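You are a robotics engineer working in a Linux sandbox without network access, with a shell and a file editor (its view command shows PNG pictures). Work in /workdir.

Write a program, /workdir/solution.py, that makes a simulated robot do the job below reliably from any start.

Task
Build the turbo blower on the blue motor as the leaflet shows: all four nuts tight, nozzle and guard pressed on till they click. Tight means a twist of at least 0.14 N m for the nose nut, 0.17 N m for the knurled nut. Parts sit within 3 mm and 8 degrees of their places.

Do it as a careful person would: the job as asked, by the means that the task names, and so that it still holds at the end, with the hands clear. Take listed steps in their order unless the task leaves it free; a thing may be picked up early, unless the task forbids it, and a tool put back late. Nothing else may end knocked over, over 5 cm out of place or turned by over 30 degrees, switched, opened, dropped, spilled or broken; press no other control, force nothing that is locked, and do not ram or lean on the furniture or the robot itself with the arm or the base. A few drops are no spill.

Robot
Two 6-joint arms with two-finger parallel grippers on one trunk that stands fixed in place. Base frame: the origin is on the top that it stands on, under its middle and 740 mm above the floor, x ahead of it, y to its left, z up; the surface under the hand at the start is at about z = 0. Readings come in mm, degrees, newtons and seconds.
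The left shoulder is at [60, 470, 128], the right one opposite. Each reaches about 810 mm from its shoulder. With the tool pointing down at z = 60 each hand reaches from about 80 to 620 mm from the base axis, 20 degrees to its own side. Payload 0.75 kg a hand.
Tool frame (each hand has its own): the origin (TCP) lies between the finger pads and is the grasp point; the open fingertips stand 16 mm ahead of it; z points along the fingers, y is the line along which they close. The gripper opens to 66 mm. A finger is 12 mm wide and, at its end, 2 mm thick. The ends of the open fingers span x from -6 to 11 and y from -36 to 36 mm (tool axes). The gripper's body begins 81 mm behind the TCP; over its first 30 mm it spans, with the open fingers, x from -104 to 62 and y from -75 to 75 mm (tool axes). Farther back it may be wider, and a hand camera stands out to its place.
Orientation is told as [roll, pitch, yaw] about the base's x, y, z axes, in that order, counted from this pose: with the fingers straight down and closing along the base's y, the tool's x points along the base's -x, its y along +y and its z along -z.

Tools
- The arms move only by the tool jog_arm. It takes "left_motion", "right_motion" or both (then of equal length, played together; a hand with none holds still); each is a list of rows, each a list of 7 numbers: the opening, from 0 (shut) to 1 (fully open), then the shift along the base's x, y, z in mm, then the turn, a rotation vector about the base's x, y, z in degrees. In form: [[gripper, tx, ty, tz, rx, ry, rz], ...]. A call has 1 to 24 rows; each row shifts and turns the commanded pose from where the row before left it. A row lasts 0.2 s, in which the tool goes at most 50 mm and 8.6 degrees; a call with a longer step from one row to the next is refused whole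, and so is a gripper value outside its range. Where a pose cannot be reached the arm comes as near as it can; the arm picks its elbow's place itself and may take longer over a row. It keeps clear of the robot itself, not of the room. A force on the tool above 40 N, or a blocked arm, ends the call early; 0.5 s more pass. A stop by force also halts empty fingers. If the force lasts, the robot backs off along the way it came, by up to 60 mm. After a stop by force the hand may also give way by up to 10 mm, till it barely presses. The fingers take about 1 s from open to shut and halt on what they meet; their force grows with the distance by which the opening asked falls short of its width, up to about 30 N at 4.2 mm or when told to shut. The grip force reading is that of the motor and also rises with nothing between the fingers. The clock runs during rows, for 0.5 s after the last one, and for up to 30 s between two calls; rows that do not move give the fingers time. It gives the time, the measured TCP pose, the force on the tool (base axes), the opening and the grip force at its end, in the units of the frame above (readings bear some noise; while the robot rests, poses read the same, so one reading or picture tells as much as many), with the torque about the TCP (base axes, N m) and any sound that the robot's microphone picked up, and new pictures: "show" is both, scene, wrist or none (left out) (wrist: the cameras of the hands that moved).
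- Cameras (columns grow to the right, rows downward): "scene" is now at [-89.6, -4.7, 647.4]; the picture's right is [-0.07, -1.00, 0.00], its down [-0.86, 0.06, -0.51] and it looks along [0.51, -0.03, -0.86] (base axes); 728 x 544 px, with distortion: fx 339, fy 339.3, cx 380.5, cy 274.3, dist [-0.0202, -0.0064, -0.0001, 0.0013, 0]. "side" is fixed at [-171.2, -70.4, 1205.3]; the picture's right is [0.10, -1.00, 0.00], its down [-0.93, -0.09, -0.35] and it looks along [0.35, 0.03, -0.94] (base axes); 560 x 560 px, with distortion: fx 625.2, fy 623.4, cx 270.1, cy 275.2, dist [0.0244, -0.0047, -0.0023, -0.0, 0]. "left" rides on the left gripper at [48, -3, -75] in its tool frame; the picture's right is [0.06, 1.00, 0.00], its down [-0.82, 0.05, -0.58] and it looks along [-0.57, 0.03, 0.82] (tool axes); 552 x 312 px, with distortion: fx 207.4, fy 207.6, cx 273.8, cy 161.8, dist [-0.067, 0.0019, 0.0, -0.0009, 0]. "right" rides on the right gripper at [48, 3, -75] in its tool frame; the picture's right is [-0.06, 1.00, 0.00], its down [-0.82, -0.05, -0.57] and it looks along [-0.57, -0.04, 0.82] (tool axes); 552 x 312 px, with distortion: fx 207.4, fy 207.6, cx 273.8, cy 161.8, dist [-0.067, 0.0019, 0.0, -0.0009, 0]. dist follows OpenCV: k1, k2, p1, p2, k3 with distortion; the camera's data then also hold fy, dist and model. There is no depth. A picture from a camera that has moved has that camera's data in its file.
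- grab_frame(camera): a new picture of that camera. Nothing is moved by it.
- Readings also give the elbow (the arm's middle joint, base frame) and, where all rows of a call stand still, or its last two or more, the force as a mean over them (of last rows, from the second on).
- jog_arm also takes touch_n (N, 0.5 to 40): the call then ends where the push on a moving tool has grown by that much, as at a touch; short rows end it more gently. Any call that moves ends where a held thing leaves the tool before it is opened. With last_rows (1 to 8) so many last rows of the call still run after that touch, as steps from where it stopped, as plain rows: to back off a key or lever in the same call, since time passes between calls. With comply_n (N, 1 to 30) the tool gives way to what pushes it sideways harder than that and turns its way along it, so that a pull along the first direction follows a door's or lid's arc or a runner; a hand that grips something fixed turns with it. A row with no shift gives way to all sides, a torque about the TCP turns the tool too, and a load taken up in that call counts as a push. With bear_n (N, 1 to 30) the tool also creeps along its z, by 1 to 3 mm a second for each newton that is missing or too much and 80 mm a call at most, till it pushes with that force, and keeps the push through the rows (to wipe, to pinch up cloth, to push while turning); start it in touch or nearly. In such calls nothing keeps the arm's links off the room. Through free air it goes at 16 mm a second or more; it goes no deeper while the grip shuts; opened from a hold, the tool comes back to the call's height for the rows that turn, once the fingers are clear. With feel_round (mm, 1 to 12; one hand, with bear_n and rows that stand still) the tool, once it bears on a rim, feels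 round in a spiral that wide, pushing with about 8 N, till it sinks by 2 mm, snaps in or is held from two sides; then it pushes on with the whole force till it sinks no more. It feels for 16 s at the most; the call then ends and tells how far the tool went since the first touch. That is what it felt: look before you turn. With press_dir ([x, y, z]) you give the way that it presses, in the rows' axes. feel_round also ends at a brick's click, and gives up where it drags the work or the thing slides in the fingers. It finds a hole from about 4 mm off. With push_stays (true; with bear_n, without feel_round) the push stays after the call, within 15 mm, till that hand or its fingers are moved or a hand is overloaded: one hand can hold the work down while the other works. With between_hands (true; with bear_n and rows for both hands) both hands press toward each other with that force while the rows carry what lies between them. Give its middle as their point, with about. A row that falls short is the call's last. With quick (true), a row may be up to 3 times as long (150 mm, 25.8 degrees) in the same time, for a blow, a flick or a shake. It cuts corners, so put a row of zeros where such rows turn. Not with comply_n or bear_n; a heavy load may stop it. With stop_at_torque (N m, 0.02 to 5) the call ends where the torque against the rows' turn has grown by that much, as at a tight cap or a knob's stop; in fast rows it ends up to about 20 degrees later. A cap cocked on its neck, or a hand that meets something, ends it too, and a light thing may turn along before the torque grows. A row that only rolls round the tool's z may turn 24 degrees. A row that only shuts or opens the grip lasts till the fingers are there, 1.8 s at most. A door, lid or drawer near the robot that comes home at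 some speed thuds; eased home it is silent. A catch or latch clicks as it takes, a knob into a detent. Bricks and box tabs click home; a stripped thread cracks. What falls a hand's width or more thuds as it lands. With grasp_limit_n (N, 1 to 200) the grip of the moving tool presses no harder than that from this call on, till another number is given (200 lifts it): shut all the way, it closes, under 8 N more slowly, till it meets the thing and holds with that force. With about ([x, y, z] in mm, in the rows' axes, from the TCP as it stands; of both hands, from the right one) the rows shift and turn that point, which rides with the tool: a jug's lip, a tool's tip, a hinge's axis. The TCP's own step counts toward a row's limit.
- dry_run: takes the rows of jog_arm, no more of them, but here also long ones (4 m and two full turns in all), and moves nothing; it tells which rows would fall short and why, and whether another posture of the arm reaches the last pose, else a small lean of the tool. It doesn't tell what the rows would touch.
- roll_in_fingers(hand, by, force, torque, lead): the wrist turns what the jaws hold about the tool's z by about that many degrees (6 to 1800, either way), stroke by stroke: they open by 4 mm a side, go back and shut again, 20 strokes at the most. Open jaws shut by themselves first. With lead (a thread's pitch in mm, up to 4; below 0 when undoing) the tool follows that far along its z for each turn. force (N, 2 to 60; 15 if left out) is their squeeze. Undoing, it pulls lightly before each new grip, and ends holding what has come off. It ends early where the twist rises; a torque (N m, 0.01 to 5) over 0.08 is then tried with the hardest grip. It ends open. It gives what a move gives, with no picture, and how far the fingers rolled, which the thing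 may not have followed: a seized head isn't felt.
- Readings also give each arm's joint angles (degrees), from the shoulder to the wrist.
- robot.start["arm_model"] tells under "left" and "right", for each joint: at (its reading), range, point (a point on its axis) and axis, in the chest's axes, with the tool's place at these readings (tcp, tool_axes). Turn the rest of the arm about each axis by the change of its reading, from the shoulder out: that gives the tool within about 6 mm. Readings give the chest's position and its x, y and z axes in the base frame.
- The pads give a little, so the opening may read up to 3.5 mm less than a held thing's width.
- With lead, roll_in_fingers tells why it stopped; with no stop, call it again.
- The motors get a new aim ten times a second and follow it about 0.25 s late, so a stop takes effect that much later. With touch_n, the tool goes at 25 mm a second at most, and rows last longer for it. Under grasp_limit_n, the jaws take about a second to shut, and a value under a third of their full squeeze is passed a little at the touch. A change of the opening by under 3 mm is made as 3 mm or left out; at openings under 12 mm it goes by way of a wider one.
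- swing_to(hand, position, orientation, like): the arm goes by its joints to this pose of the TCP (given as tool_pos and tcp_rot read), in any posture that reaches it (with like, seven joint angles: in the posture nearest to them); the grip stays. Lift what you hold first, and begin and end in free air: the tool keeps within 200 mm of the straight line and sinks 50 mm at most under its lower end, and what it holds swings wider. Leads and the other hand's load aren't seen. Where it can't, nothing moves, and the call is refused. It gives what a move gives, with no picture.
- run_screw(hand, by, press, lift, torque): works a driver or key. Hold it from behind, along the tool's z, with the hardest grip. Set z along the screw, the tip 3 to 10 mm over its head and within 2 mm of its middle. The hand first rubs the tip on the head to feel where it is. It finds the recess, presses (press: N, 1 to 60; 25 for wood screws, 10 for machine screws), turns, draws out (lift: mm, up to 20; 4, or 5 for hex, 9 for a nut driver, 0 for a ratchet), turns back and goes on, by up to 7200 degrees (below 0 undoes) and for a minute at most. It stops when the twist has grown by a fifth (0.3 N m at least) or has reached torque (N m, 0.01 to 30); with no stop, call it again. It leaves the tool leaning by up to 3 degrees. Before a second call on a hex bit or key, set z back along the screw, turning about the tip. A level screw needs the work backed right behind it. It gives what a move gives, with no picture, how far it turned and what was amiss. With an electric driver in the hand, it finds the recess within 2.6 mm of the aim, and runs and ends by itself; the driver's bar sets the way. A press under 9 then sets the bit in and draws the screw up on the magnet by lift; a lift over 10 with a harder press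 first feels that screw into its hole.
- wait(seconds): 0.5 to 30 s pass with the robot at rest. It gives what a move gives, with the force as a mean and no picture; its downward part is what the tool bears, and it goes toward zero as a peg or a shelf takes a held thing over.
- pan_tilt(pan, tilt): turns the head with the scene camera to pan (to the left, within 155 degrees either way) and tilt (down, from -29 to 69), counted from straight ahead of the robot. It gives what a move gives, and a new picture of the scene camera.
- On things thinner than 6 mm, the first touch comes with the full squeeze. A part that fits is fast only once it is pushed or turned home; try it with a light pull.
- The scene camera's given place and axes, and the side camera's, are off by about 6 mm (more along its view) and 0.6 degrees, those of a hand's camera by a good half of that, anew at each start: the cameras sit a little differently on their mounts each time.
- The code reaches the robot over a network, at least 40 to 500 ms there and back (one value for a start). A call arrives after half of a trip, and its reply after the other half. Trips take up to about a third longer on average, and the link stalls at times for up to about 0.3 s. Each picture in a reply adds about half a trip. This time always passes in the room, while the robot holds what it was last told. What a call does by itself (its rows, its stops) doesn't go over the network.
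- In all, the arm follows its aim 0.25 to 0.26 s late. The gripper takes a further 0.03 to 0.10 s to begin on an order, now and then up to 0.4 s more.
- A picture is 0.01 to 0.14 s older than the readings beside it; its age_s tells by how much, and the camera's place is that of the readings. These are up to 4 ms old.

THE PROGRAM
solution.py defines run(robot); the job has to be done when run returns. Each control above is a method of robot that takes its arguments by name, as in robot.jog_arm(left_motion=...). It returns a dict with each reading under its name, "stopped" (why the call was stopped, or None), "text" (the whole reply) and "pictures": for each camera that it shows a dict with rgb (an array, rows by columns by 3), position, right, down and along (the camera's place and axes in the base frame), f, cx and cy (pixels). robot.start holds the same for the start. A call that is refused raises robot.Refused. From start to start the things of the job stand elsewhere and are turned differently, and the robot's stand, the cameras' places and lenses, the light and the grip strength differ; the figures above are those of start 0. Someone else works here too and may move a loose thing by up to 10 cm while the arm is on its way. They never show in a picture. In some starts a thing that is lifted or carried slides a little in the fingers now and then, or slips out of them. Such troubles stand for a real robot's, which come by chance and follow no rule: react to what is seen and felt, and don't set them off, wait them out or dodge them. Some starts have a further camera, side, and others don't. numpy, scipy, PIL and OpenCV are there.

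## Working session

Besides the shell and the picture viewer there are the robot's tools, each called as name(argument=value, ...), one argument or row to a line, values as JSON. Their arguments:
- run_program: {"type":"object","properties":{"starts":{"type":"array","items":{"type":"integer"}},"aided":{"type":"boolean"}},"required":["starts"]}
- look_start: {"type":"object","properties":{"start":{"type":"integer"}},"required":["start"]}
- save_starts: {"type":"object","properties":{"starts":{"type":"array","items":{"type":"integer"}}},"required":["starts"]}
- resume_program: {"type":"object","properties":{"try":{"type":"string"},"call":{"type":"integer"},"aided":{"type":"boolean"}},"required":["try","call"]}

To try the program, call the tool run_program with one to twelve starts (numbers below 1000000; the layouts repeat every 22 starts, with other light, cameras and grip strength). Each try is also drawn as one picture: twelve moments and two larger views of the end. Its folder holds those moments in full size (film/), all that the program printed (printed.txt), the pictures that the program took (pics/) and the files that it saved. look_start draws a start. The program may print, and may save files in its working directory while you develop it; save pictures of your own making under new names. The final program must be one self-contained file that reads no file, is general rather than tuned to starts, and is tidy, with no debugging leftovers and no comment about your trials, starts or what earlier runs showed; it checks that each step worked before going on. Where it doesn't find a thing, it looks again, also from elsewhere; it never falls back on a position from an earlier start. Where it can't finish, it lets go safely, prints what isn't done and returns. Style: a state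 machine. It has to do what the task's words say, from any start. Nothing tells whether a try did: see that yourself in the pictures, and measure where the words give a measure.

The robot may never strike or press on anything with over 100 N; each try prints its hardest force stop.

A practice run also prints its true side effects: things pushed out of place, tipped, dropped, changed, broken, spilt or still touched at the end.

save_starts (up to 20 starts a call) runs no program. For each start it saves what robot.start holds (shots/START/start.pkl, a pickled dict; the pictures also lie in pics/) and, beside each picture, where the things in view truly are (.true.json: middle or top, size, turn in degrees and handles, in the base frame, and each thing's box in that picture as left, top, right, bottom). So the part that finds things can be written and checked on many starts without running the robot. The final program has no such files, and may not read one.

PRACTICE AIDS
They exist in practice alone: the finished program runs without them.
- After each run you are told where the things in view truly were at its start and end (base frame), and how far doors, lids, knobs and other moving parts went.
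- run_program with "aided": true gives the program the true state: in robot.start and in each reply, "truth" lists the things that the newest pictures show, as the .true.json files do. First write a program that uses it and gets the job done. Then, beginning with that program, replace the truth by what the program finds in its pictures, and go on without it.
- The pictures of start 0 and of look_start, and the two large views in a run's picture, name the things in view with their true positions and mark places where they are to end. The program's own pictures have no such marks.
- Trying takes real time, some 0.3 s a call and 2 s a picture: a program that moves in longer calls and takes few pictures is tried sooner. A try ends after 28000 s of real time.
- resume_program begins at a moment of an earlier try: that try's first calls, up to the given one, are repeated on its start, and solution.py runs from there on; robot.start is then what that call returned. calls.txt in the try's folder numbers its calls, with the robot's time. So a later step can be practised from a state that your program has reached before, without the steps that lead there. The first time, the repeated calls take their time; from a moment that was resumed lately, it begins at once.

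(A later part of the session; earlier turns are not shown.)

```bash
cd /workdir && wc -l src/* && cat src/a_geom.py src/b_vision.py src/c_shapes.py
```

```text
    98 src/a_geom.py
   217 src/b_vision.py
   108 src/c_shapes.py
   112 src/d_parts.py
   240 src/e_arm.py
   153 src/f_room.py
   132 src/g_cal.py
   222 src/h_plan.py
   225 src/j_find.py
    67 src/k_look.py
   441 src/m_build.py
  2015 total
import collections
import contextlib
import copy
import enum
import itertools

import cv2
import numpy as np
from scipy.spatial.transform import Rotation


# ---------------------------------------------------------------- geometry (mm and degrees)

UP = np.array([0.0, 0.0, 1.0])
DOWN = np.diag([-1.0, 1.0, -1.0])  # the tool's axes with the fingers straight down


def turn(vector):
    return cv2.Rodrigues(np.radians(np.asarray(vector, float)))[0]


def turn_vector(rotation):
    return np.degrees(Rotation.from_matrix(rotation[:3, :3]).as_rotvec())


def rx(angle):
    return turn([angle, 0, 0])


def ry(angle):
    return turn([0, angle, 0])


def rz(angle):
    return turn([0, 0, angle])


def pose(rotation=None, position=(0, 0, 0)):
    frame = np.eye(4)
    frame[:3, 3] = position
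    if rotation is not None:
        frame[:3, :3] = rotation
    return frame


def shift(x=0.0, y=0.0, z=0.0):
    return pose(None, (x, y, z))


def twist(six):
    return pose(turn(six[3:]), six[:3])


def untwist(frame):
    return np.r_[frame[:3, 3], turn_vector(frame)]


def inv(frame):
    return pose(frame[:3, :3].T, -frame[:3, 3] @ frame[:3, :3])


def carry(frame, points):
    return np.asarray(points, float) @ frame[:3, :3].T + frame[:3, 3]


def norm(vectors):
    return np.linalg.norm(vectors, axis=-1)


def unit(vectors):
    return vectors / np.maximum(norm(vectors), 1e-9)[..., None]


def wrap(angle):
    return (angle + 180) % 360 - 180


def bearing_of(vector):
    return np.degrees(np.arctan2(vector[1], vector[0]))


def angle_between(a, b):
    return np.degrees(np.arccos(np.clip(unit(a) @ unit(b), -1, 1)))


def spokes(angles):
    angles = np.radians(angles)
    return np.stack([np.cos(angles), np.sin(angles), np.zeros_like(angles)], -1)


def least_squares(residuals, start, rounds=4, step=1e-3):
    """Gauss-Newton on residuals that are already scaled by their deviations."""
    x = np.array(start, float)
    for _ in range(rounds):
        r = residuals(x)
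        slope = np.array([residuals(x + step * e) - r for e in np.eye(len(x))]).T / step
        x -= np.linalg.lstsq(slope, r, rcond=None)[0]
    return x


# ---------------------------------------------------------------- pictures and edge fitting

BRIGHT, DARK, ORANGE, BRASS, GREY, ANY = range(6)  # what is higher inside an edge than outside
CUE_STEP = np.array([0.10, 0.10, 0.025, 0.018, 0.012, 0.0])  # the least step of each cue that counts


def cues(colour):
    r, g, b = colour[..., 0], colour[..., 1], colour[..., 2]
    total = r + g + b + 0.12
    light = np.log(np.maximum(total, 0.05))
    return np.stack([light, -light, (r - g) / total, (0.5 * (r + g) - b) / total, (r - g) / total, 0 * r], -1)


def sample(image, pixels):
    flat = np.clip(pixels.reshape(-1, 2), -9, 9999).astype(np.float32)
    count = len(flat)
    flat = np.concatenate([flat, np.zeros((-count % 256 or 256, 2), np.float32)]).reshape(-1, 256, 2)
    values = cv2.remap(image, flat, None, cv2.INTER_CUBIC, borderMode=cv2.BORDER_REPLICATE)
    return values.reshape(-1, *image.shape[2:])[:count].reshape(*pixels.shape[:-1], *image.shape[2:])


class Paint(enum.IntEnum):
    BENCH, HIDDEN, SILVER, BLACK, RED, ORANGE, BRASS, YELLOW = range(8)


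def paints(colour):
    """Each pixel's paint, told by how its hue and brightness differ from those of the green bench."""
    colour = cv2.GaussianBlur(colour, (0, 0), 0.6)
    r, g, b = np.moveaxis(colour, -1, 0)
    green = (g > 1.12 * r) & (g > 1.02 * b) & (g > 0.2)
    bench = np.median(colour[green], 0) if green.sum() > 400 else np.array([0.47, 0.61, 0.53])
    r, light, b = np.moveaxis(np.log((colour + 0.03) / (bench + 0.03)), -1, 0)
    strength, hue = np.hypot(r - light, b - light), np.degrees(np.arctan2(b - light, r - light))
    bright = light > 0.25
    even = cv2.morphologyEx(light, cv2.MORPH_GRADIENT, np.ones((9, 9))) < 0.2
    rules = {Paint.RED: (strength > 0.45) & (hue > -8) & (hue < 14),
             Paint.ORANGE: (strength > 0.42) & (hue < 0) & (hue > np.where(light < -0.6, -54, -36)) & ~bright,
             Paint.YELLOW: (strength > 0.65) & (hue < -55) & (hue > -110) & (light > -0.5),
             Paint.BRASS: (strength > np.where(bright, 0.2, 0.26)) & (hue < np.where(bright, -8, -24)) & (hue > -110),
             Paint.BENCH: (strength < np.select([(hue < -24) | (hue > 100), even], [0.27, 0.22], 0.15)) & (light > -0.85),
             Paint.SILVER: light > -0.2}
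    return np.select(list(rules.values()), list(rules), Paint.BLACK).astype(np.uint8)


class View:
    """A picture with its lens, the camera's pose in the base frame and a mask of covered pixels."""

    def __init__(self, picture):
        self.colour = picture["rgb"].astype(np.float32) / 255
        self.focal = np.array([picture["f"], picture.get("fy", picture["f"])], float)
        self.centre = np.array([picture["cx"], picture["cy"]], float)
        self.dist = np.array(picture.get("dist", np.zeros(5)), float)
        u, _, vt = np.linalg.svd(np.array([picture["right"], picture["down"], picture["along"]], float).T)
        self.pose = pose(u @ vt, picture["position"])
        self.covered = np.zeros(self.colour.shape[:2], np.uint8)

    def lens(self, points):
        depth = np.maximum(points[..., 2], 1e-3)
        x, y = np.clip(points[..., 0] / depth, -6, 6), np.clip(points[..., 1] / depth, -6, 6)
        k1, k2, p1, p2, k3 = self.dist
        r = np.minimum(x * x + y * y, 4.3)
        gain = 1 + r * (k1 + r * (k2 + r * k3))
        bent = np.stack([x * gain + 2 * p1 * x * y + p2 * (r + 2 * x * x),
                         y * gain + 2 * p2 * x * y + p1 * (r + 2 * y * y)], -1)
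        return self.centre + self.focal * bent

    def pixels(self, points):
        return self.lens(carry(inv(self.pose), points))

    def scale(self, points):
        """Pixels a millimetre at these points."""
        return self.focal[0] / np.maximum((points - self.pose[:3, 3]) @ self.pose[:3, 2], 1)

    def rays(self, pixels):
        matrix = np.array([[self.focal[0], 0, self.centre[0]], [0, self.focal[1], self.centre[1]], [0, 0, 1]])
        flat = cv2.undistortPoints(np.asarray(pixels, float).reshape(-1, 1, 2), matrix, self.dist)[:, 0]
        return unit(np.c_[flat, np.ones(len(flat))]) @ self.pose[:3, :3].T

    def on_level(self, pixels, height):
        rays = self.rays(pixels)
        return self.pose[:3, 3] + rays * ((height - self.pose[2, 3]) / np.minimum(rays[:, 2], -1e-3))[:, None]

    def shows(self, pixels, covered=None):
        covered = self.covered if covered is None else covered
        rows, columns = covered.shape
        u, v = np.rint(pixels[..., 0]).astype(int), np.rint(pixels[..., 1]).astype(int)
        inside = (u >= 2) & (u < columns - 2) & (v >= 2) & (v < rows - 2)
        return inside & (covered[np.clip(v, 0, rows - 1), np.clip(u, 0, columns - 1)] == 0)

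    def cover(self, hulls, margin=2, onto=None):
        """The mask with the outlines of these convex point sets (base frame) added."""
        mask = (self.covered if onto is None else onto).copy()
        for points in hulls:
            local = carry(inv(self.pose), points)
            local = local[local[:, 2] > 5]
            if len(local) > 2:
                outline = cv2.convexHull(np.rint(self.lens(local)).astype(np.int32))
                cv2.fillConvexPoly(mask, outline, 1)
                if margin:
                    cv2.polylines(mask, [outline], True, 1, 2 * margin + 1)
        return mask


class Edges:
    """Points on a thing's visible edges, with the way along each edge, the way out of it and its cue."""

    def __init__(self, points, along, out, cue):
        self.points = np.reshape(points, (-1, 3))
        self.along = np.broadcast_to(along, self.points.shape)
        self.out = np.broadcast_to(out, self.points.shape)
        self.cue = np.broadcast_to(cue, len(self.points)).astype(int)

    def __getitem__(self, keep):
        return Edges(self.points[keep], self.along[keep], self.out[keep], self.cue[keep])

    def moved(self, frame):
        return Edges(carry(frame, self.points), self.along @ frame[:3, :3].T, self.out @ frame[:3, :3].T, self.cue)

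    @staticmethod
    def join(parts):
        return Edges(*(np.concatenate([getattr(p, name) for p in parts]) for name in ("points", "along", "out", "cue")))

    @staticmethod
    def circle(radius, height, cue, step=2.0):
        out = spokes(np.linspace(0, 360, int(np.clip(2 * np.pi * radius / step, 14, 110)), endpoint=False))
        return Edges(radius * out + height * UP, np.cross(UP, out), out, cue)

    @staticmethod
    def line(a, b, out, cue, step=2.0):
        a, b = np.asarray(a, float), np.asarray(b, float)
        count = max(1, int(round(norm(b - a) / step)) - 1)
        return Edges(a + np.outer(np.arange(1, count + 1) / (count + 1), b - a), unit(b - a), out, cue)

    def in_picture(self, view, to_camera):
        """Pixels of the points and the unit normals there, pointing out."""
        at = view.lens(carry(to_camera, self.points))
        along = unit(view.lens(carry(to_camera, self.points + 0.1 * self.along)) - at)
        normal = np.stack([along[:, 1], -along[:, 0]], -1)
        outward = view.lens(carry(to_camera, self.points + 0.1 * self.out)) - at
        return at, normal * np.where((outward * normal).sum(1) < 0, -1, 1)[:, None]


def find_steps(view, at, normal, cue, reach):
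    """Along each normal, the offset of the best colour step that has the right cue, and whether there is one."""
    offsets = np.arange(-reach - 1.5, reach + 1.51, 0.5)
    colours = sample(view.colour, at[:, None] + normal[:, None] * offsets[:, None])
    rows = np.arange(len(at))
    level = cues(colours)[rows, :, cue]
    size = norm(colours[:, 4:] - colours[:, :-4])
    offsets = offsets[2:-2]
    fits = (level[:, :-4] - level[:, 4:] >= CUE_STEP[cue][:, None])[:, 1:-1]
    peak = fits & (size[:, 1:-1] >= size[:, :-2]) & (size[:, 1:-1] >= size[:, 2:]) & (size[:, 1:-1] > 0.04)
    worth = peak * np.sqrt(size[:, 1:-1]) * np.exp(-0.5 * (offsets[1:-1] / reach) ** 2)
    best = worth.argmax(1) + 1
    before, top, after = size[rows, best - 1], size[rows, best], size[rows, best + 1]
    between = np.clip(0.5 * (before - after) / np.minimum(before - 2 * top + after, -1e-6), -1, 1)
    return offsets[best] + 0.5 * between, peak.any(1)


class Fit:
    """A shape's pose in the base frame as one picture has it, and how well its edges were met."""

    def __init__(self, frame, share=0.0, count=0, seen=0.0, information=None):
        self.pose, self.share, self.count, self.seen, self.information = frame, share, count, seen, information


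def spread_about(axes, frame, deviations):
    """Deviations along and about some axes (a pose), as a spread for a shape that has this pose."""
    relative = inv(frame) @ axes
    rotation, lever = relative[:3, :3], np.radians(np.cross(relative[:3, 3], relative[:3, :3].T).T)
    return np.block([[rotation, lever], [0 * rotation, rotation]]) * deviations


def fit_shape(view, shape, guess, spread, reaches=(4, 3, 2, 1.5), covered=None, start=None):
    """Move a shape from a guess onto its edges. spread: how far it may be off along and about its own axes."""
    spread = np.asarray(spread, float)
    spread = np.diag(spread) if spread.ndim == 1 else spread
    prior = inv(view.pose) @ guess
    x = np.zeros(spread.shape[1])
    if start is not None:
        x = np.linalg.lstsq(spread, untwist(inv(guess) @ start), rcond=None)[0]
    for reach in reaches:
        to_camera = prior @ twist(spread @ x)
        edges = shape.edges(inv(to_camera)[:3, 3])
        at, normal = edges.in_picture(view, to_camera)
        visible = view.shows(at, covered)
        if visible.sum() < 6:
            return Fit(guess)
        edges, at, normal = edges[visible], at[visible], normal[visible]
        offset, found = find_steps(view, at, normal, edges.cue, reach)
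        slope = np.array([((view.lens(carry(prior @ twist(spread @ (x + 1e-3 * e)), edges.points)) - at)
                           * normal).sum(1) for e in np.eye(len(x))]).T / 1e-3
        step = np.zeros(len(x))
        for width in np.linspace(reach, 0.3 * reach, 4):
            weight = found / (1 + ((offset - slope @ step) / width) ** 2) ** 2 / 0.6 ** 2
            information = slope.T @ (slope * weight[:, None])
            step = np.linalg.solve(information + np.eye(len(x)), slope.T @ (weight * offset) - x)
        x += step
    met = found & (np.abs(offset - slope @ step) < 0.8)
    return Fit(guess @ twist(spread @ x), met.mean(), met.sum(), visible.mean(), information)


def edge_scores(view, edges, frames, covered=None):
    """For each of many poses of the same edges, how much of them the picture shows (-1 to 1)."""
    local = inv(view.pose) @ frames
    points = np.stack([edges.points, edges.points + 0.1 * edges.along, edges.points + 0.1 * edges.out])
    at, ahead, outside = view.lens(np.einsum("fij,knj->kfni", local[:, :3, :3], points) + local[:, None, :3, 3])
    along = unit(ahead - at)
    normal = np.stack([along[..., 1], -along[..., 0]], -1)
    normal *= np.where(((outside - at) * normal).sum(-1) < 0, -1.4, 1.4)[..., None]
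    pick = np.broadcast_to(edges.cue[None, :, None], (*at.shape[:2], 1))
    step = np.take_along_axis(cues(sample(view.colour, at - normal)) - cues(sample(view.colour, at + normal)), pick, 2)
    value = np.clip(step[..., 0] / (4 * CUE_STEP[edges.cue] + 1e-6), -1, 1)
    visible = view.shows(at, covered) & (edges.cue != ANY)
    return (value * visible).sum(1) / np.maximum(visible.sum(1), 0.4 * len(edges.points))


# ---------------------------------------------------------------- shapes

class Turned:
    """A solid of revolution about z. profile: its closed section as (radius, height), counter-clockwise.
    rims: (radius, height, cue) of its sharp circles. flanks: (index in the profile, cue) of its outline's sides."""

    def __init__(self, profile, rims, flanks=(), step=1.6):
        self.profile = np.array(profile, float)
        self.flanks, self.step = flanks, step
        self.rims = Edges.join([Edges.circle(r, z, cue, step) for r, z, cue, *_ in rims])
        self.rim_outline_only = np.concatenate(
            [np.full(len(Edges.circle(r, z, cue, step).points), bool(only)) for r, z, cue, *only in rims])

    def hides(self, points, eye):
        """Which points (in the shape's frame) the solid hides from the eye."""
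        way = eye - points
        (r0, z0), (r1, z1) = self.profile.T, np.roll(self.profile, -1, 0).T
        dr, dz = r1 - r0, np.where(np.abs(z1 - z0) < 1e-3, 1e-3, z1 - z0)
        base = r0 + (points[:, 2:] - z0) * dr / dz
        gain = way[:, 2:] * dr / dz
        a = (way[:, :2] ** 2).sum(1)[:, None] - gain ** 2
        b = (points[:, :2] * way[:, :2]).sum(1)[:, None] - base * gain
        c = (points[:, :2] ** 2).sum(1)[:, None] - base ** 2
        square = b * b - a * c
        root = np.sqrt(np.maximum(square, 0))
        hidden = np.zeros(len(points), bool)
        for sign in (-1, 1):
            t = (sign * root - b) / np.where(np.abs(a) < 1e-9, 1e-9, a)
            share = (points[:, 2:] + t * way[:, 2:] - z0) / dz
            hidden |= ((square > 0) & (t * norm(way)[:, None] > 0.7) & (t < 1) & (share >= 0) & (share <= 1)).any(1)
        return hidden

    def edges(self, eye):
        rims = self.rims
        behind = rims.points + 0.4 * rims.out + 60 * unit(rims.points - eye)
        parts = [rims[~(self.rim_outline_only & self.hides(behind, eye))]]
        for index, cue in self.flanks:
            (r0, z0), (r1, z1) = self.profile[index], self.profile[index + 1]
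            cosine = (r0 + (eye[2] - z0) * (r1 - r0) / (z1 - z0)) / max(norm(eye[:2]), 1e-6)
            if abs(cosine) < 0.9:
                for out in spokes(bearing_of(eye) + np.degrees(np.arccos(cosine)) * np.array([-1, 1])):
                    parts.append(Edges.line(r0 * out + z0 * UP, r1 * out + z1 * UP, out, cue, self.step))
        edges = Edges.join(parts)
        return edges[~self.hides(edges.points + 0.15 * edges.out * (edges.cue != DARK)[:, None], eye)]


class Prism:
    """A convex outline (counter-clockwise) drawn up along z. A face that is seen almost edge-on counts as hidden."""

    def __init__(self, outline, bottom, top, cue):
        self.low = np.c_[outline, np.full(len(outline), bottom)]
        self.high = np.c_[outline, np.full(len(outline), top)]
        self.normals = unit(np.cross(np.roll(self.low, -1, 0) - self.low, UP))
        self.cue = cue

    def edges(self, eye):
        facing = (unit(eye - self.low) * self.normals).sum(1) > 0.07
        parts = []
        for i, normal in enumerate(self.normals):
            for corners, cap in ((self.high, UP), (self.low, -UP)):
                a, b = corners[i], corners[(i + 1) % len(corners)]
                seen = int(facing[i]) + int(unit(eye - corners[0]) @ cap > 0.07)
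                if seen:
                    step = np.clip(norm(b - a) / 6, 0.5, 2)
                    parts.append(Edges.line(a, b, normal + cap, self.cue if seen == 1 else ANY, step))
            if facing[i] != facing[i - 1]:
                parts.append(Edges.line(self.low[i], self.high[i], normal + self.normals[i - 1], self.cue, 2.5))
        return Edges.join(parts)


class Drawing:
    """Edges that look the same from everywhere."""

    def __init__(self, edges):
        self.fixed = edges

    def edges(self, eye):
        return self.fixed


class Group:
    """Several shapes at their poses; the turned ones hide the others."""

    def __init__(self, members):
        self.members = members

    def edges(self, eye):
        parts = []
        for shape, frame in self.members:
            edges = shape.edges(carry(inv(frame), eye)).moved(frame)
            for other, other_frame in self.members:
                if other is not shape and isinstance(other, Turned) and len(edges.points):
                    back = inv(other_frame)
                    edges = edges[~other.hides(carry(back, edges.points), carry(back, eye))]
            parts.append(edges)
        return Edges.join(parts)


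def outline_edges(outline, cue, step=2.5):
    corners = np.c_[outline, np.zeros(len(outline))]
    return Edges.join([Edges.line(a, b, np.cross(b - a, UP), cue, step) for a, b in zip(corners, np.roll(corners, -1, 0))])


def wedge(half_length, thin, wide, blunt, shoulder):
    return np.array([(-half_length, -thin), (shoulder, -wide), (half_length, -blunt),
                     (half_length, blunt), (shoulder, wide), (-half_length, thin)])
```

```bash
cd /workdir && cat src/d_parts.py src/e_arm.py
```

```text
# ---------------------------------------------------------------- the motor and its parts

PLATE_HEIGHT, PLATE_RADIUS, RECESS_RADIUS = 82.5, 92.8, 31.8
SHAFT_STEP, SHAFT_TOP, STUD_TOP, SLOT_DEPTH = 3.2, 72.5, 53.0, 6.5  # over and under the plate's top
CASING_SEAT, LUG_TOP, INLET_TOP = 1.5, 38.0, 70.0
STUDS = [shift(*80 * spokes(angle)) for angle in (35, 140, -75)]
SLOTS = [pose(rz(13 + i * 360 / 7)) @ pose(rz(60), (52, 0, 0)) for i in range(7)]
SLOT_EDGES = Edges.join([outline_edges(wedge(15.3, 1.85, 4.9, 3, 12), DARK).moved(slot) for slot in SLOTS])
PLATE = Drawing(Edges.join([SLOT_EDGES, Edges.circle(PLATE_RADIUS, 0, GREY, 4), Edges.circle(RECESS_RADIUS, 0, ANY, 3)]))

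UPRIGHT, LYING, FLIPPED = np.eye(3), ry(90), ry(180)


def drum(radius, bottom, top, top_radius=None):
    ring = spokes(np.linspace(0, 360, 12 if radius < 15 else 24, endpoint=False))
    return np.concatenate([radius * ring + bottom * UP, (top_radius or radius) * ring + top * UP])


def block(x, y, z):
    return np.array([(a, b, c) for a in x for b in y for c in z], float)


class Kind:
    """A sort of part, with its origin in the middle of its underside.
    hulls: convex pieces of it; the fingers close on the first, where it is `width` wide, at the height `tips`.
    rests: the ways it can lie on the bench. Either end of a reversible part may be its top."""

    def __init__(self, name, paint, shape, hulls, width, tips, rests=(UPRIGHT,), reversible=False, round_=True):
        self.name, self.paint, self.shape, self.hulls = name, paint, shape, hulls
        self.width, self.tips, self.rests, self.reversible, self.round = width, tips, rests, reversible, round_
        self.points = np.concatenate(hulls)
        self.height, self.radius = self.points[:, 2].max(), norm(self.points[:, :2]).max()
        self.middle = 0.5 * self.height * UP

    def resting(self, rotation, x=0.0, y=0.0):
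        """The pose in which it lies on the bench, so turned, with its middle over x, y."""
        middle = rotation @ self.middle
        return pose(rotation, (x - middle[0], y - middle[1], -(self.points @ rotation[2]).min()))


def tube(radius, bore, height, cue, bottom=0.0):
    return Turned([(bore, bottom), (radius, bottom), (radius, height), (bore, height)],
                  [(radius, height, ANY), (radius, bottom, cue), (bore, height, DARK), (bore, bottom, DARK)], [(1, cue)])


def casing_shape():
    body = Turned([(24.6, 21), (69.9, 0), (69.9, 20.6), (58, 42), (28, 42), (28, INLET_TOP), (24.6, INLET_TOP)],
                  [(28, INLET_TOP, ANY), (24.6, INLET_TOP, DARK), (69.9, 20.6, GREY, True)], step=2.5)
    lug = Turned([(4.5, 0), (10, 0), (10, LUG_TOP), (4.5, LUG_TOP)], [(10, LUG_TOP, ANY), (4.5, LUG_TOP, DARK)])
    return Group([(body, np.eye(4))] + [(lug, stud) for stud in STUDS])


def nose_shape():
    dome = [(9.7 * np.cos(a), 11.5 + 14.9 * np.sin(a)) for a in np.radians([25, 50, 70, 90])]
    return Turned([(3.5, 0), (9.95, 0), (9.95, 12.5)] + dome + [(0, 12), (3.5, 12)], [(9.95, 0, ORANGE, True), (3.5, 0, DARK)],
                  [(i, ORANGE) for i in range(1, 6)], 1.2)


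VANE_SHAPE, SEATED_VANE_SHAPE = (Prism(wedge(15, 1.3, 4.4, 3, 12.5), bottom, 23.6, ORANGE) for bottom in (0, SLOT_DEPTH))

BEARING = Kind("foil bearing", Paint.BRASS, tube(13, 6.4, 22, BRASS), [drum(13, 0, 22)], 26, 14,
               (UPRIGHT, LYING), reversible=True)
COLLAR = Kind("thrust collar", Paint.BLACK,
              Turned([(6.4, 0), (18, 0), (18, 5.2), (10.9, 5.2), (10.9, 15.6), (6.4, 15.6)],
                     [(18, 0, DARK), (18, 5.2, ANY), (10.9, 15.6, ANY), (10.9, 5.2, ANY), (6.4, 15.6, DARK)], [(1, DARK)]),
              [drum(11, 5, 15.6), drum(18, 0, 5.2)], 22, 8.5)
VANE = Kind("diffuser vane", Paint.ORANGE, VANE_SHAPE, [np.concatenate([VANE_SHAPE.low, VANE_SHAPE.high])], 6, 14,
            (UPRIGHT, ry(-6) @ rx(90)), reversible=True, round_=False)
IMPELLER = Kind("impeller", Paint.SILVER,
                Turned([(3.7, 0), (36.2, 0), (36.2, 4.4), (7, 20), (7, 44.6), (3.7, 44.6)],
                       [(36.2, 4.4, GREY), (3.7, 44.6, DARK), (7, 44.6, ANY)]),
                [drum(7, 30, 44.6), drum(36.2, 0, 5), drum(36, 5, 32, 22)], 14, 36.5)
SLEEVE = Kind("spacer sleeve", Paint.SILVER, tube(8, 3.65, 14.6, ANY), [drum(8, 0, 14.6)], 16, 6.5,
              (UPRIGHT, LYING), reversible=True)
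NOSE_NUT = Kind("nose nut", Paint.RED, nose_shape(), [np.concatenate([drum(10, 0, 15), drum(7.5, 21, 26.3, 2)])], 20, 6.5,
                (UPRIGHT, LYING))
CASING = Kind("scroll casing", Paint.SILVER, casing_shape(),
              [drum(28, 42, INLET_TOP), drum(70, 0, 21), drum(66, 21, 44, 54), block((-88, 5), (-66, -41), (22, 48))]
              + [carry(stud, drum(10, 0, LUG_TOP)) for stud in STUDS], 56, 49, round_=False)
KNURLED_NUT = Kind("knurled nut", Paint.BRASS, tube(11.75, 4.05, 17.7, BRASS, 4.8), [drum(11.8, 4.8, 17.7), drum(8, 0, 4.8)],
                   23.5, 9.5, (UPRIGHT, LYING))
NOZZLE = Kind("nozzle", Paint.BLACK,
              Turned([(21.6, 0), (24, 0), (24, 9.5), (28.1, 9.5), (29.7, 35), (26.7, 35)],
                     [(29.7, 35, DARK, True), (26.7, 35, DARK), (28.1, 9.5, DARK, True), (21.6, 0.3, ANY)]),
              [drum(28, 9, 35, 29.7), drum(24, 0, 9)], 58, 22)
GUARD = Kind("guard", Paint.YELLOW,
             Turned([(0, 0), (33, 0), (33, 9), (7.5, 9), (7.5, 23.6), (0, 23.6)],
                    [(33, 0, BRASS), (33, 9, BRASS, True), (7.5, 23.6, ANY)], [(1, BRASS)]),
             [drum(7.5, 9, 23.6), drum(33, 0, 9)], 15, 13)
KINDS = [BEARING, COLLAR, VANE, IMPELLER, SLEEVE, NOSE_NUT, CASING, KNURLED_NUT, NOZZLE, GUARD]


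class Thing:
    """A part somewhere in the base frame, resting on a level. clarity: how well it was seen, in pixels a millimetre."""

    def __init__(self, kind, frame, level=0.0):
        self.kind, self.pose, self.level = kind, frame, level
        self.clarity, self.moves, self.failed_grips = 0.0, 0, []

    @property
    def middle(self):
        return carry(self.pose, self.kind.middle)

    @property
    def hulls(self):
        return [carry(self.pose, hull) for hull in self.kind.hulls]

    @property
    def upright(self):
        return self.pose[2, 2] > 0.9


# ---------------------------------------------------------------- an arm

SHOULDERS = {"left": np.array([60.0, 470.0, 128.0]), "right": np.array([60.0, -470.0, 128.0])}
MIRROR = {"left": np.array([-1, 1, 1, -1, 1, -1]), "right": np.ones(6)}
UPPER_ARM, FOREARM, HAND = np.array([60.0, 0.0, 300.0]), 300.0, 199.7
JOINT_LOW, JOINT_HIGH = np.array([-120, -85, 25, -120, 15, -166]), np.array([120, 66, 166, 120, 117, 166])
FRICTION = np.array([0.15, 1.12, 0.35, 0.12, 0.2, 0.18])  # degrees by which each joint trails its aim
TURNAROUND = np.array([0.05, 0.1, 0.15, 0.1, 0.1, 0.1])  # travel over which that allowance changes sides
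SAG = np.array([0, 2.45, 0.9, 0, 0, 0])  # degrees for each metre of lever
FULL_OPENING = 66.0
FINGER_LINES = np.array([(8.51, 0.11, 16), (-1.64, -0.08, 16), (-18.31, 4.56, -30), (13.21, 13.67, -10.32)])


def about(axis, angles):
    return Rotation.from_rotvec(np.multiply.outer(angles, np.eye(3)[axis]), degrees=True).as_matrix()


def chain(side, joints):
    """The elbow, the wrist and the tool's pose at these joint angles (one set or many)."""
    q = np.moveaxis(joints * MIRROR[side], -1, 0)
    upper = about(2, q[0]) @ about(1, q[1])
    fore = upper @ about(1, q[2])
    tool = np.zeros((*fore.shape[:-2], 4, 4))
    tool[..., :3, :3] = fore @ about(2, q[3]) @ about(1, q[4]) @ about(2, q[5])
    elbow = SHOULDERS[side] + upper @ UPPER_ARM
    wrist = elbow + FOREARM * fore[..., 2]
    tool[..., :3, 3], tool[..., 3, 3] = wrist + HAND * tool[..., :3, 2], 1
    return elbow, wrist, tool


def forward(side, joints):
    return chain(side, joints)[2]


def inverse(side, tool):
    """Joint angles with the elbow up; for a pose that is too far, those of the stretched arm."""
    wrist = tool[..., :3, 3] - HAND * tool[..., :3, 2] - SHOULDERS[side]
    upper, crank = norm(UPPER_ARM), np.arctan2(UPPER_ARM[0], UPPER_ARM[2])
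    bend = np.arccos(np.clip((norm(wrist) ** 2 - upper ** 2 - FOREARM ** 2) / (2 * upper * FOREARM), -1, 1))
    waist = np.degrees(np.arctan2(wrist[..., 1], wrist[..., 0]))
    shoulder = np.degrees(np.arctan2(norm(wrist[..., :2]), wrist[..., 2]) - crank
                          - np.arctan2(FOREARM * np.sin(bend), upper + FOREARM * np.cos(bend)))
    elbow = np.degrees(bend + crank)
    m = np.swapaxes(about(2, waist) @ about(1, shoulder + elbow), -1, -2) @ tool[..., :3, :3]
    hand = np.degrees([np.arctan2(m[..., 1, 2], m[..., 0, 2]), np.arccos(np.clip(m[..., 2, 2], -1, 1)),
                       np.arctan2(m[..., 2, 1], -m[..., 2, 0])])
    return np.stack([waist, shoulder, elbow, *hand], -1) * MIRROR[side]


def finger_edges(width):
    """The outline of both fingers as the hand's camera sees it, in the tool's frame."""
    parts = []
    for flip in (np.array([1, 1, 1]), np.array([1, -1, 1])):
        near, far, far_root, near_root = (FINGER_LINES + (0, width / 2, 0)) * flip
        parts += [Edges.line(far, far + 0.75 * (far_root - far), (-1, -1, 0) * flip, DARK, 1.5),
                  Edges.line(near, near_root, flip, DARK, 1.8), Edges.line(near, far, (0, -1, 1) * flip, DARK, 2.0)]
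    return Edges.join(parts)


def finger_hulls(width):
    near, far, far_root, near_root = FINGER_LINES + (0, width / 2, 0)
    corners = np.array([near, far, far + 1.9 * (far_root - far), near + 2.4 * (near_root - near),
                        (30, width / 2 + 28, -50), (-30, width / 2 + 28, -70)])
    return [corners, corners * (1, -1, 1)]


class Halted(Exception):
    """A move ended early."""


class Arm:
    """One arm. Poses are true ones: the readings, corrected by the joints' zero errors once those are known."""

    def __init__(self, robot, side):
        self.robot, self.side = robot, side
        self.offsets = np.zeros(6)
        self.lean, self.trim = np.zeros(6), np.zeros(6)
        self.snapped = False
        self.read(robot.start)
        self.nominal_mount = inv(self.reading) @ View(robot.start["pictures"][side]).pose
        self.mount = self.nominal_mount
        self.opening = FULL_OPENING
        self.squeeze = None
        self.aim, self.goal, self.aim_known = self.reading, self.joints, False
        self.first_view = self.view(robot.start)

    def read(self, reply):
        roll, pitch, yaw = reply[self.side + "_tcp_rot"]
        self.reading = pose(rz(yaw) @ ry(pitch) @ rx(roll) @ DOWN, reply[self.side + "_tool_pos"])
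        self.joints = inverse(self.side, self.reading)
        self.width = reply[self.side + "_gripper_width"]
        self.reply = reply
        self.snapped |= "snap" in str(reply.get("heard")) or "click" in str(reply.get("heard"))

    @property
    def tool(self):
        return self.tool_at(self.joints)

    @property
    def aimed(self):
        """The pose that the arm was last sent to."""
        return self.tool_at(self.goal - self.trim)

    @property
    def hulls(self):
        elbow, wrist, tool = chain(self.side, self.joints + self.offsets)
        cube = block(*[(-42, 42)] * 3)
        hand = carry(tool, np.concatenate([block((-20, 20), (-50, 50), (20,)), block((-115, 65), (-82, 82), (-70, -135))]))
        return [np.concatenate(ends) for ends in ((cube + SHOULDERS[self.side], cube + elbow), (cube + elbow, cube + wrist),
                                                  (cube + wrist, hand))]

    def tool_at(self, joints):
        return forward(self.side, joints + self.offsets)

    def solve(self, tools):
        return inverse(self.side, tools) - self.offsets

    def strain(self, tools):
        """How awkward each pose is for the arm: 0 for an easy one, infinite for one that it cannot take."""
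        joints = self.solve(tools)
        room = np.minimum(joints - JOINT_LOW, JOINT_HIGH - joints)
        room[..., 2] = np.minimum(room[..., 2], joints[..., 2] + self.offsets[2] - JOINT_LOW[2])
        near_limit = np.clip(1 - room / (10, 8, 22, 40, 12, 16), 0, 1)
        return np.where((room > 0).all(-1), near_limit ** 2 @ (1, 1, 2, 1, 1, 1), np.inf)

    def aim_for(self, joints):
        """The pose to command so that the soft joints come to rest at these angles, coming from the last goal."""
        self.lean = np.clip(self.lean + (joints - self.goal) / TURNAROUND, -1, 1)
        self.goal = joints
        elbow, _, tool = chain(self.side, joints)
        reach = [norm((point - SHOULDERS[self.side])[:2]) for point in (tool[:3, 3], elbow)]
        levers = np.array([0, reach[0], reach[0] - np.sign(joints[1] + 11.3) * reach[1], 0, 0, 0]) / 1000
        return forward(self.side, joints + FRICTION * self.lean - SAG * levers)

    def row(self, step=np.zeros(6)):
        return [float(np.clip((self.opening + 0.8) / 67.3, 0, 1)) if 0 < self.opening < 65 else float(self.opening > 0),
                *map(float, step)]

    def send(self, rows, look=False, **options):
        """Play rows; if they end early or the robot moves the aim itself, start afresh from the measured pose."""
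        if self.squeeze:
            options["grasp_limit_n"], self.squeeze = self.squeeze, None
        while rows:
            now, rows = rows[:24], rows[24:]
            self.read(self.robot.jog_arm(**{self.side + "_motion": now}, **options,
                                         show="wrist" if look and not rows else "none"))
            reason = self.reply["stopped"] or ("out of reach" if "out of reach" in self.reply["text"] else None)
            if reason or "bear_n" in options:
                self.forget_aim()
            if reason and "feel_round" not in options:
                raise Halted(reason)
        return self.view(self.reply) if look else None

    def forget_aim(self):
        self.aim, self.goal, self.aim_known = self.reading, self.joints, False
        self.lean, self.trim = np.zeros(6), np.zeros(6)

    def fix_aim(self):
        """In free air, give the arm an absolute aim, so that it is known again."""
        self.aim = self.aim_for(self.joints)
        yaw, pitch, roll = Rotation.from_matrix(self.aim[:3, :3] @ DOWN).as_euler("ZYX", degrees=True)
        self.read(self.robot.swing_to(hand=self.side, position=self.aim[:3, 3].tolist(),
                                      orientation=[float(roll), float(pitch), float(yaw)],
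                                      like=list(self.reply[self.side + "_joint angles"])))
        self.aim_known = True

    def follow(self, path, rest=1, **options):
        """Go through these joint angles, one to a row."""
        rows = []
        for joints in path:
            aim = self.aim_for(joints)
            step = np.r_[aim[:3, 3] - self.aim[:3, 3], turn_vector(aim[:3, :3] @ self.aim[:3, :3].T)]
            count = int(max(norm(step[:3]) / 49, norm(step[3:]) / 8.5)) + 1
            rows += [self.row(step / count)] * count
            self.aim = aim
        return self.send(rows + [self.row()] * rest, **options)

    def slide(self, tool, pace=12.0, **options):
        """Go straight to a pose nearby, by pace mm a row, keeping the trim that settle has found."""
        start = self.aimed
        step = untwist(inv(start) @ tool)
        count = int(max(norm(step[:3]) / pace, norm(step[3:]) / 5)) + 1
        tools = np.array([start @ twist(step * (i + 1) / count) for i in range(count)])
        return self.follow(self.solve(tools) + self.trim, **options)

    def settle(self, tool, point, across, along=1.0, tries=6):
        """Nudge the arm till a point of the tool's frame is where that pose puts it, across and along the vertical."""
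        for attempt in range(tries + 1):
            miss = carry(tool, point) - carry(self.tool, point)
            askew = norm(turn_vector(inv(self.tool) @ tool)) > 0.9
            if (norm(miss[:2]) < across and abs(miss[2]) < along and not askew) or attempt == tries:
                return miss
            if attempt and norm(miss) > 9:
                raise Halted("the %s arm does not come to its aim" % self.side)
            miss[2] *= abs(miss[2]) > 0.7 * along
            change = self.solve(tool if askew else shift(*miss) @ self.tool) - self.joints
            self.trim = self.trim + change
            self.follow([self.goal + change])

    def relax(self):
        """Aim at the place where the arm is, so that it does not creep on."""
        if self.lean[:5].any() or self.trim.any():
            self.goal, self.lean, self.trim = self.joints, np.zeros(6), np.zeros(6)
            self.follow([self.joints], rest=0)

    def roll(self, angle, pace=23.0, **options):
        """Turn the last joint alone, about the tool's z."""
        count = int(abs(angle) / pace) + 1
        rows = [self.row(np.r_[0, 0, 0, self.aim[:3, 2] * angle / count])] * count
        self.aim = self.aim @ pose(rz(angle))
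        self.goal = self.goal + np.eye(6)[5] * angle * MIRROR[self.side]
        return self.send(rows + [self.row()], **options)

    @property
    def rolled(self):
        return self.goal[5] * MIRROR[self.side][5]

    @property
    def twist(self):
        """The torque that works against a roll about the tool's z."""
        return float(-self.reading[:3, 2] @ self.reply[self.side + "_torque"])

    def grip(self, opening, squeeze=None, **options):
        if not self.aim_known:
            self.fix_aim()
        self.opening, self.squeeze = opening, squeeze
        return self.send([self.row()] * 3, **options)

    def view(self, reply):
        view = View(reply["pictures"][self.side])
        view.joints = inverse(self.side, view.pose @ inv(self.nominal_mount))
        view.tool = self.tool_at(view.joints)
        view.pose = view.tool @ self.mount
        view.covered = view.cover([carry(view.tool, hull) for hull in finger_hulls(self.width)], 3)
        return view

    def look(self):
        return self.send([self.row()], look=True)
```

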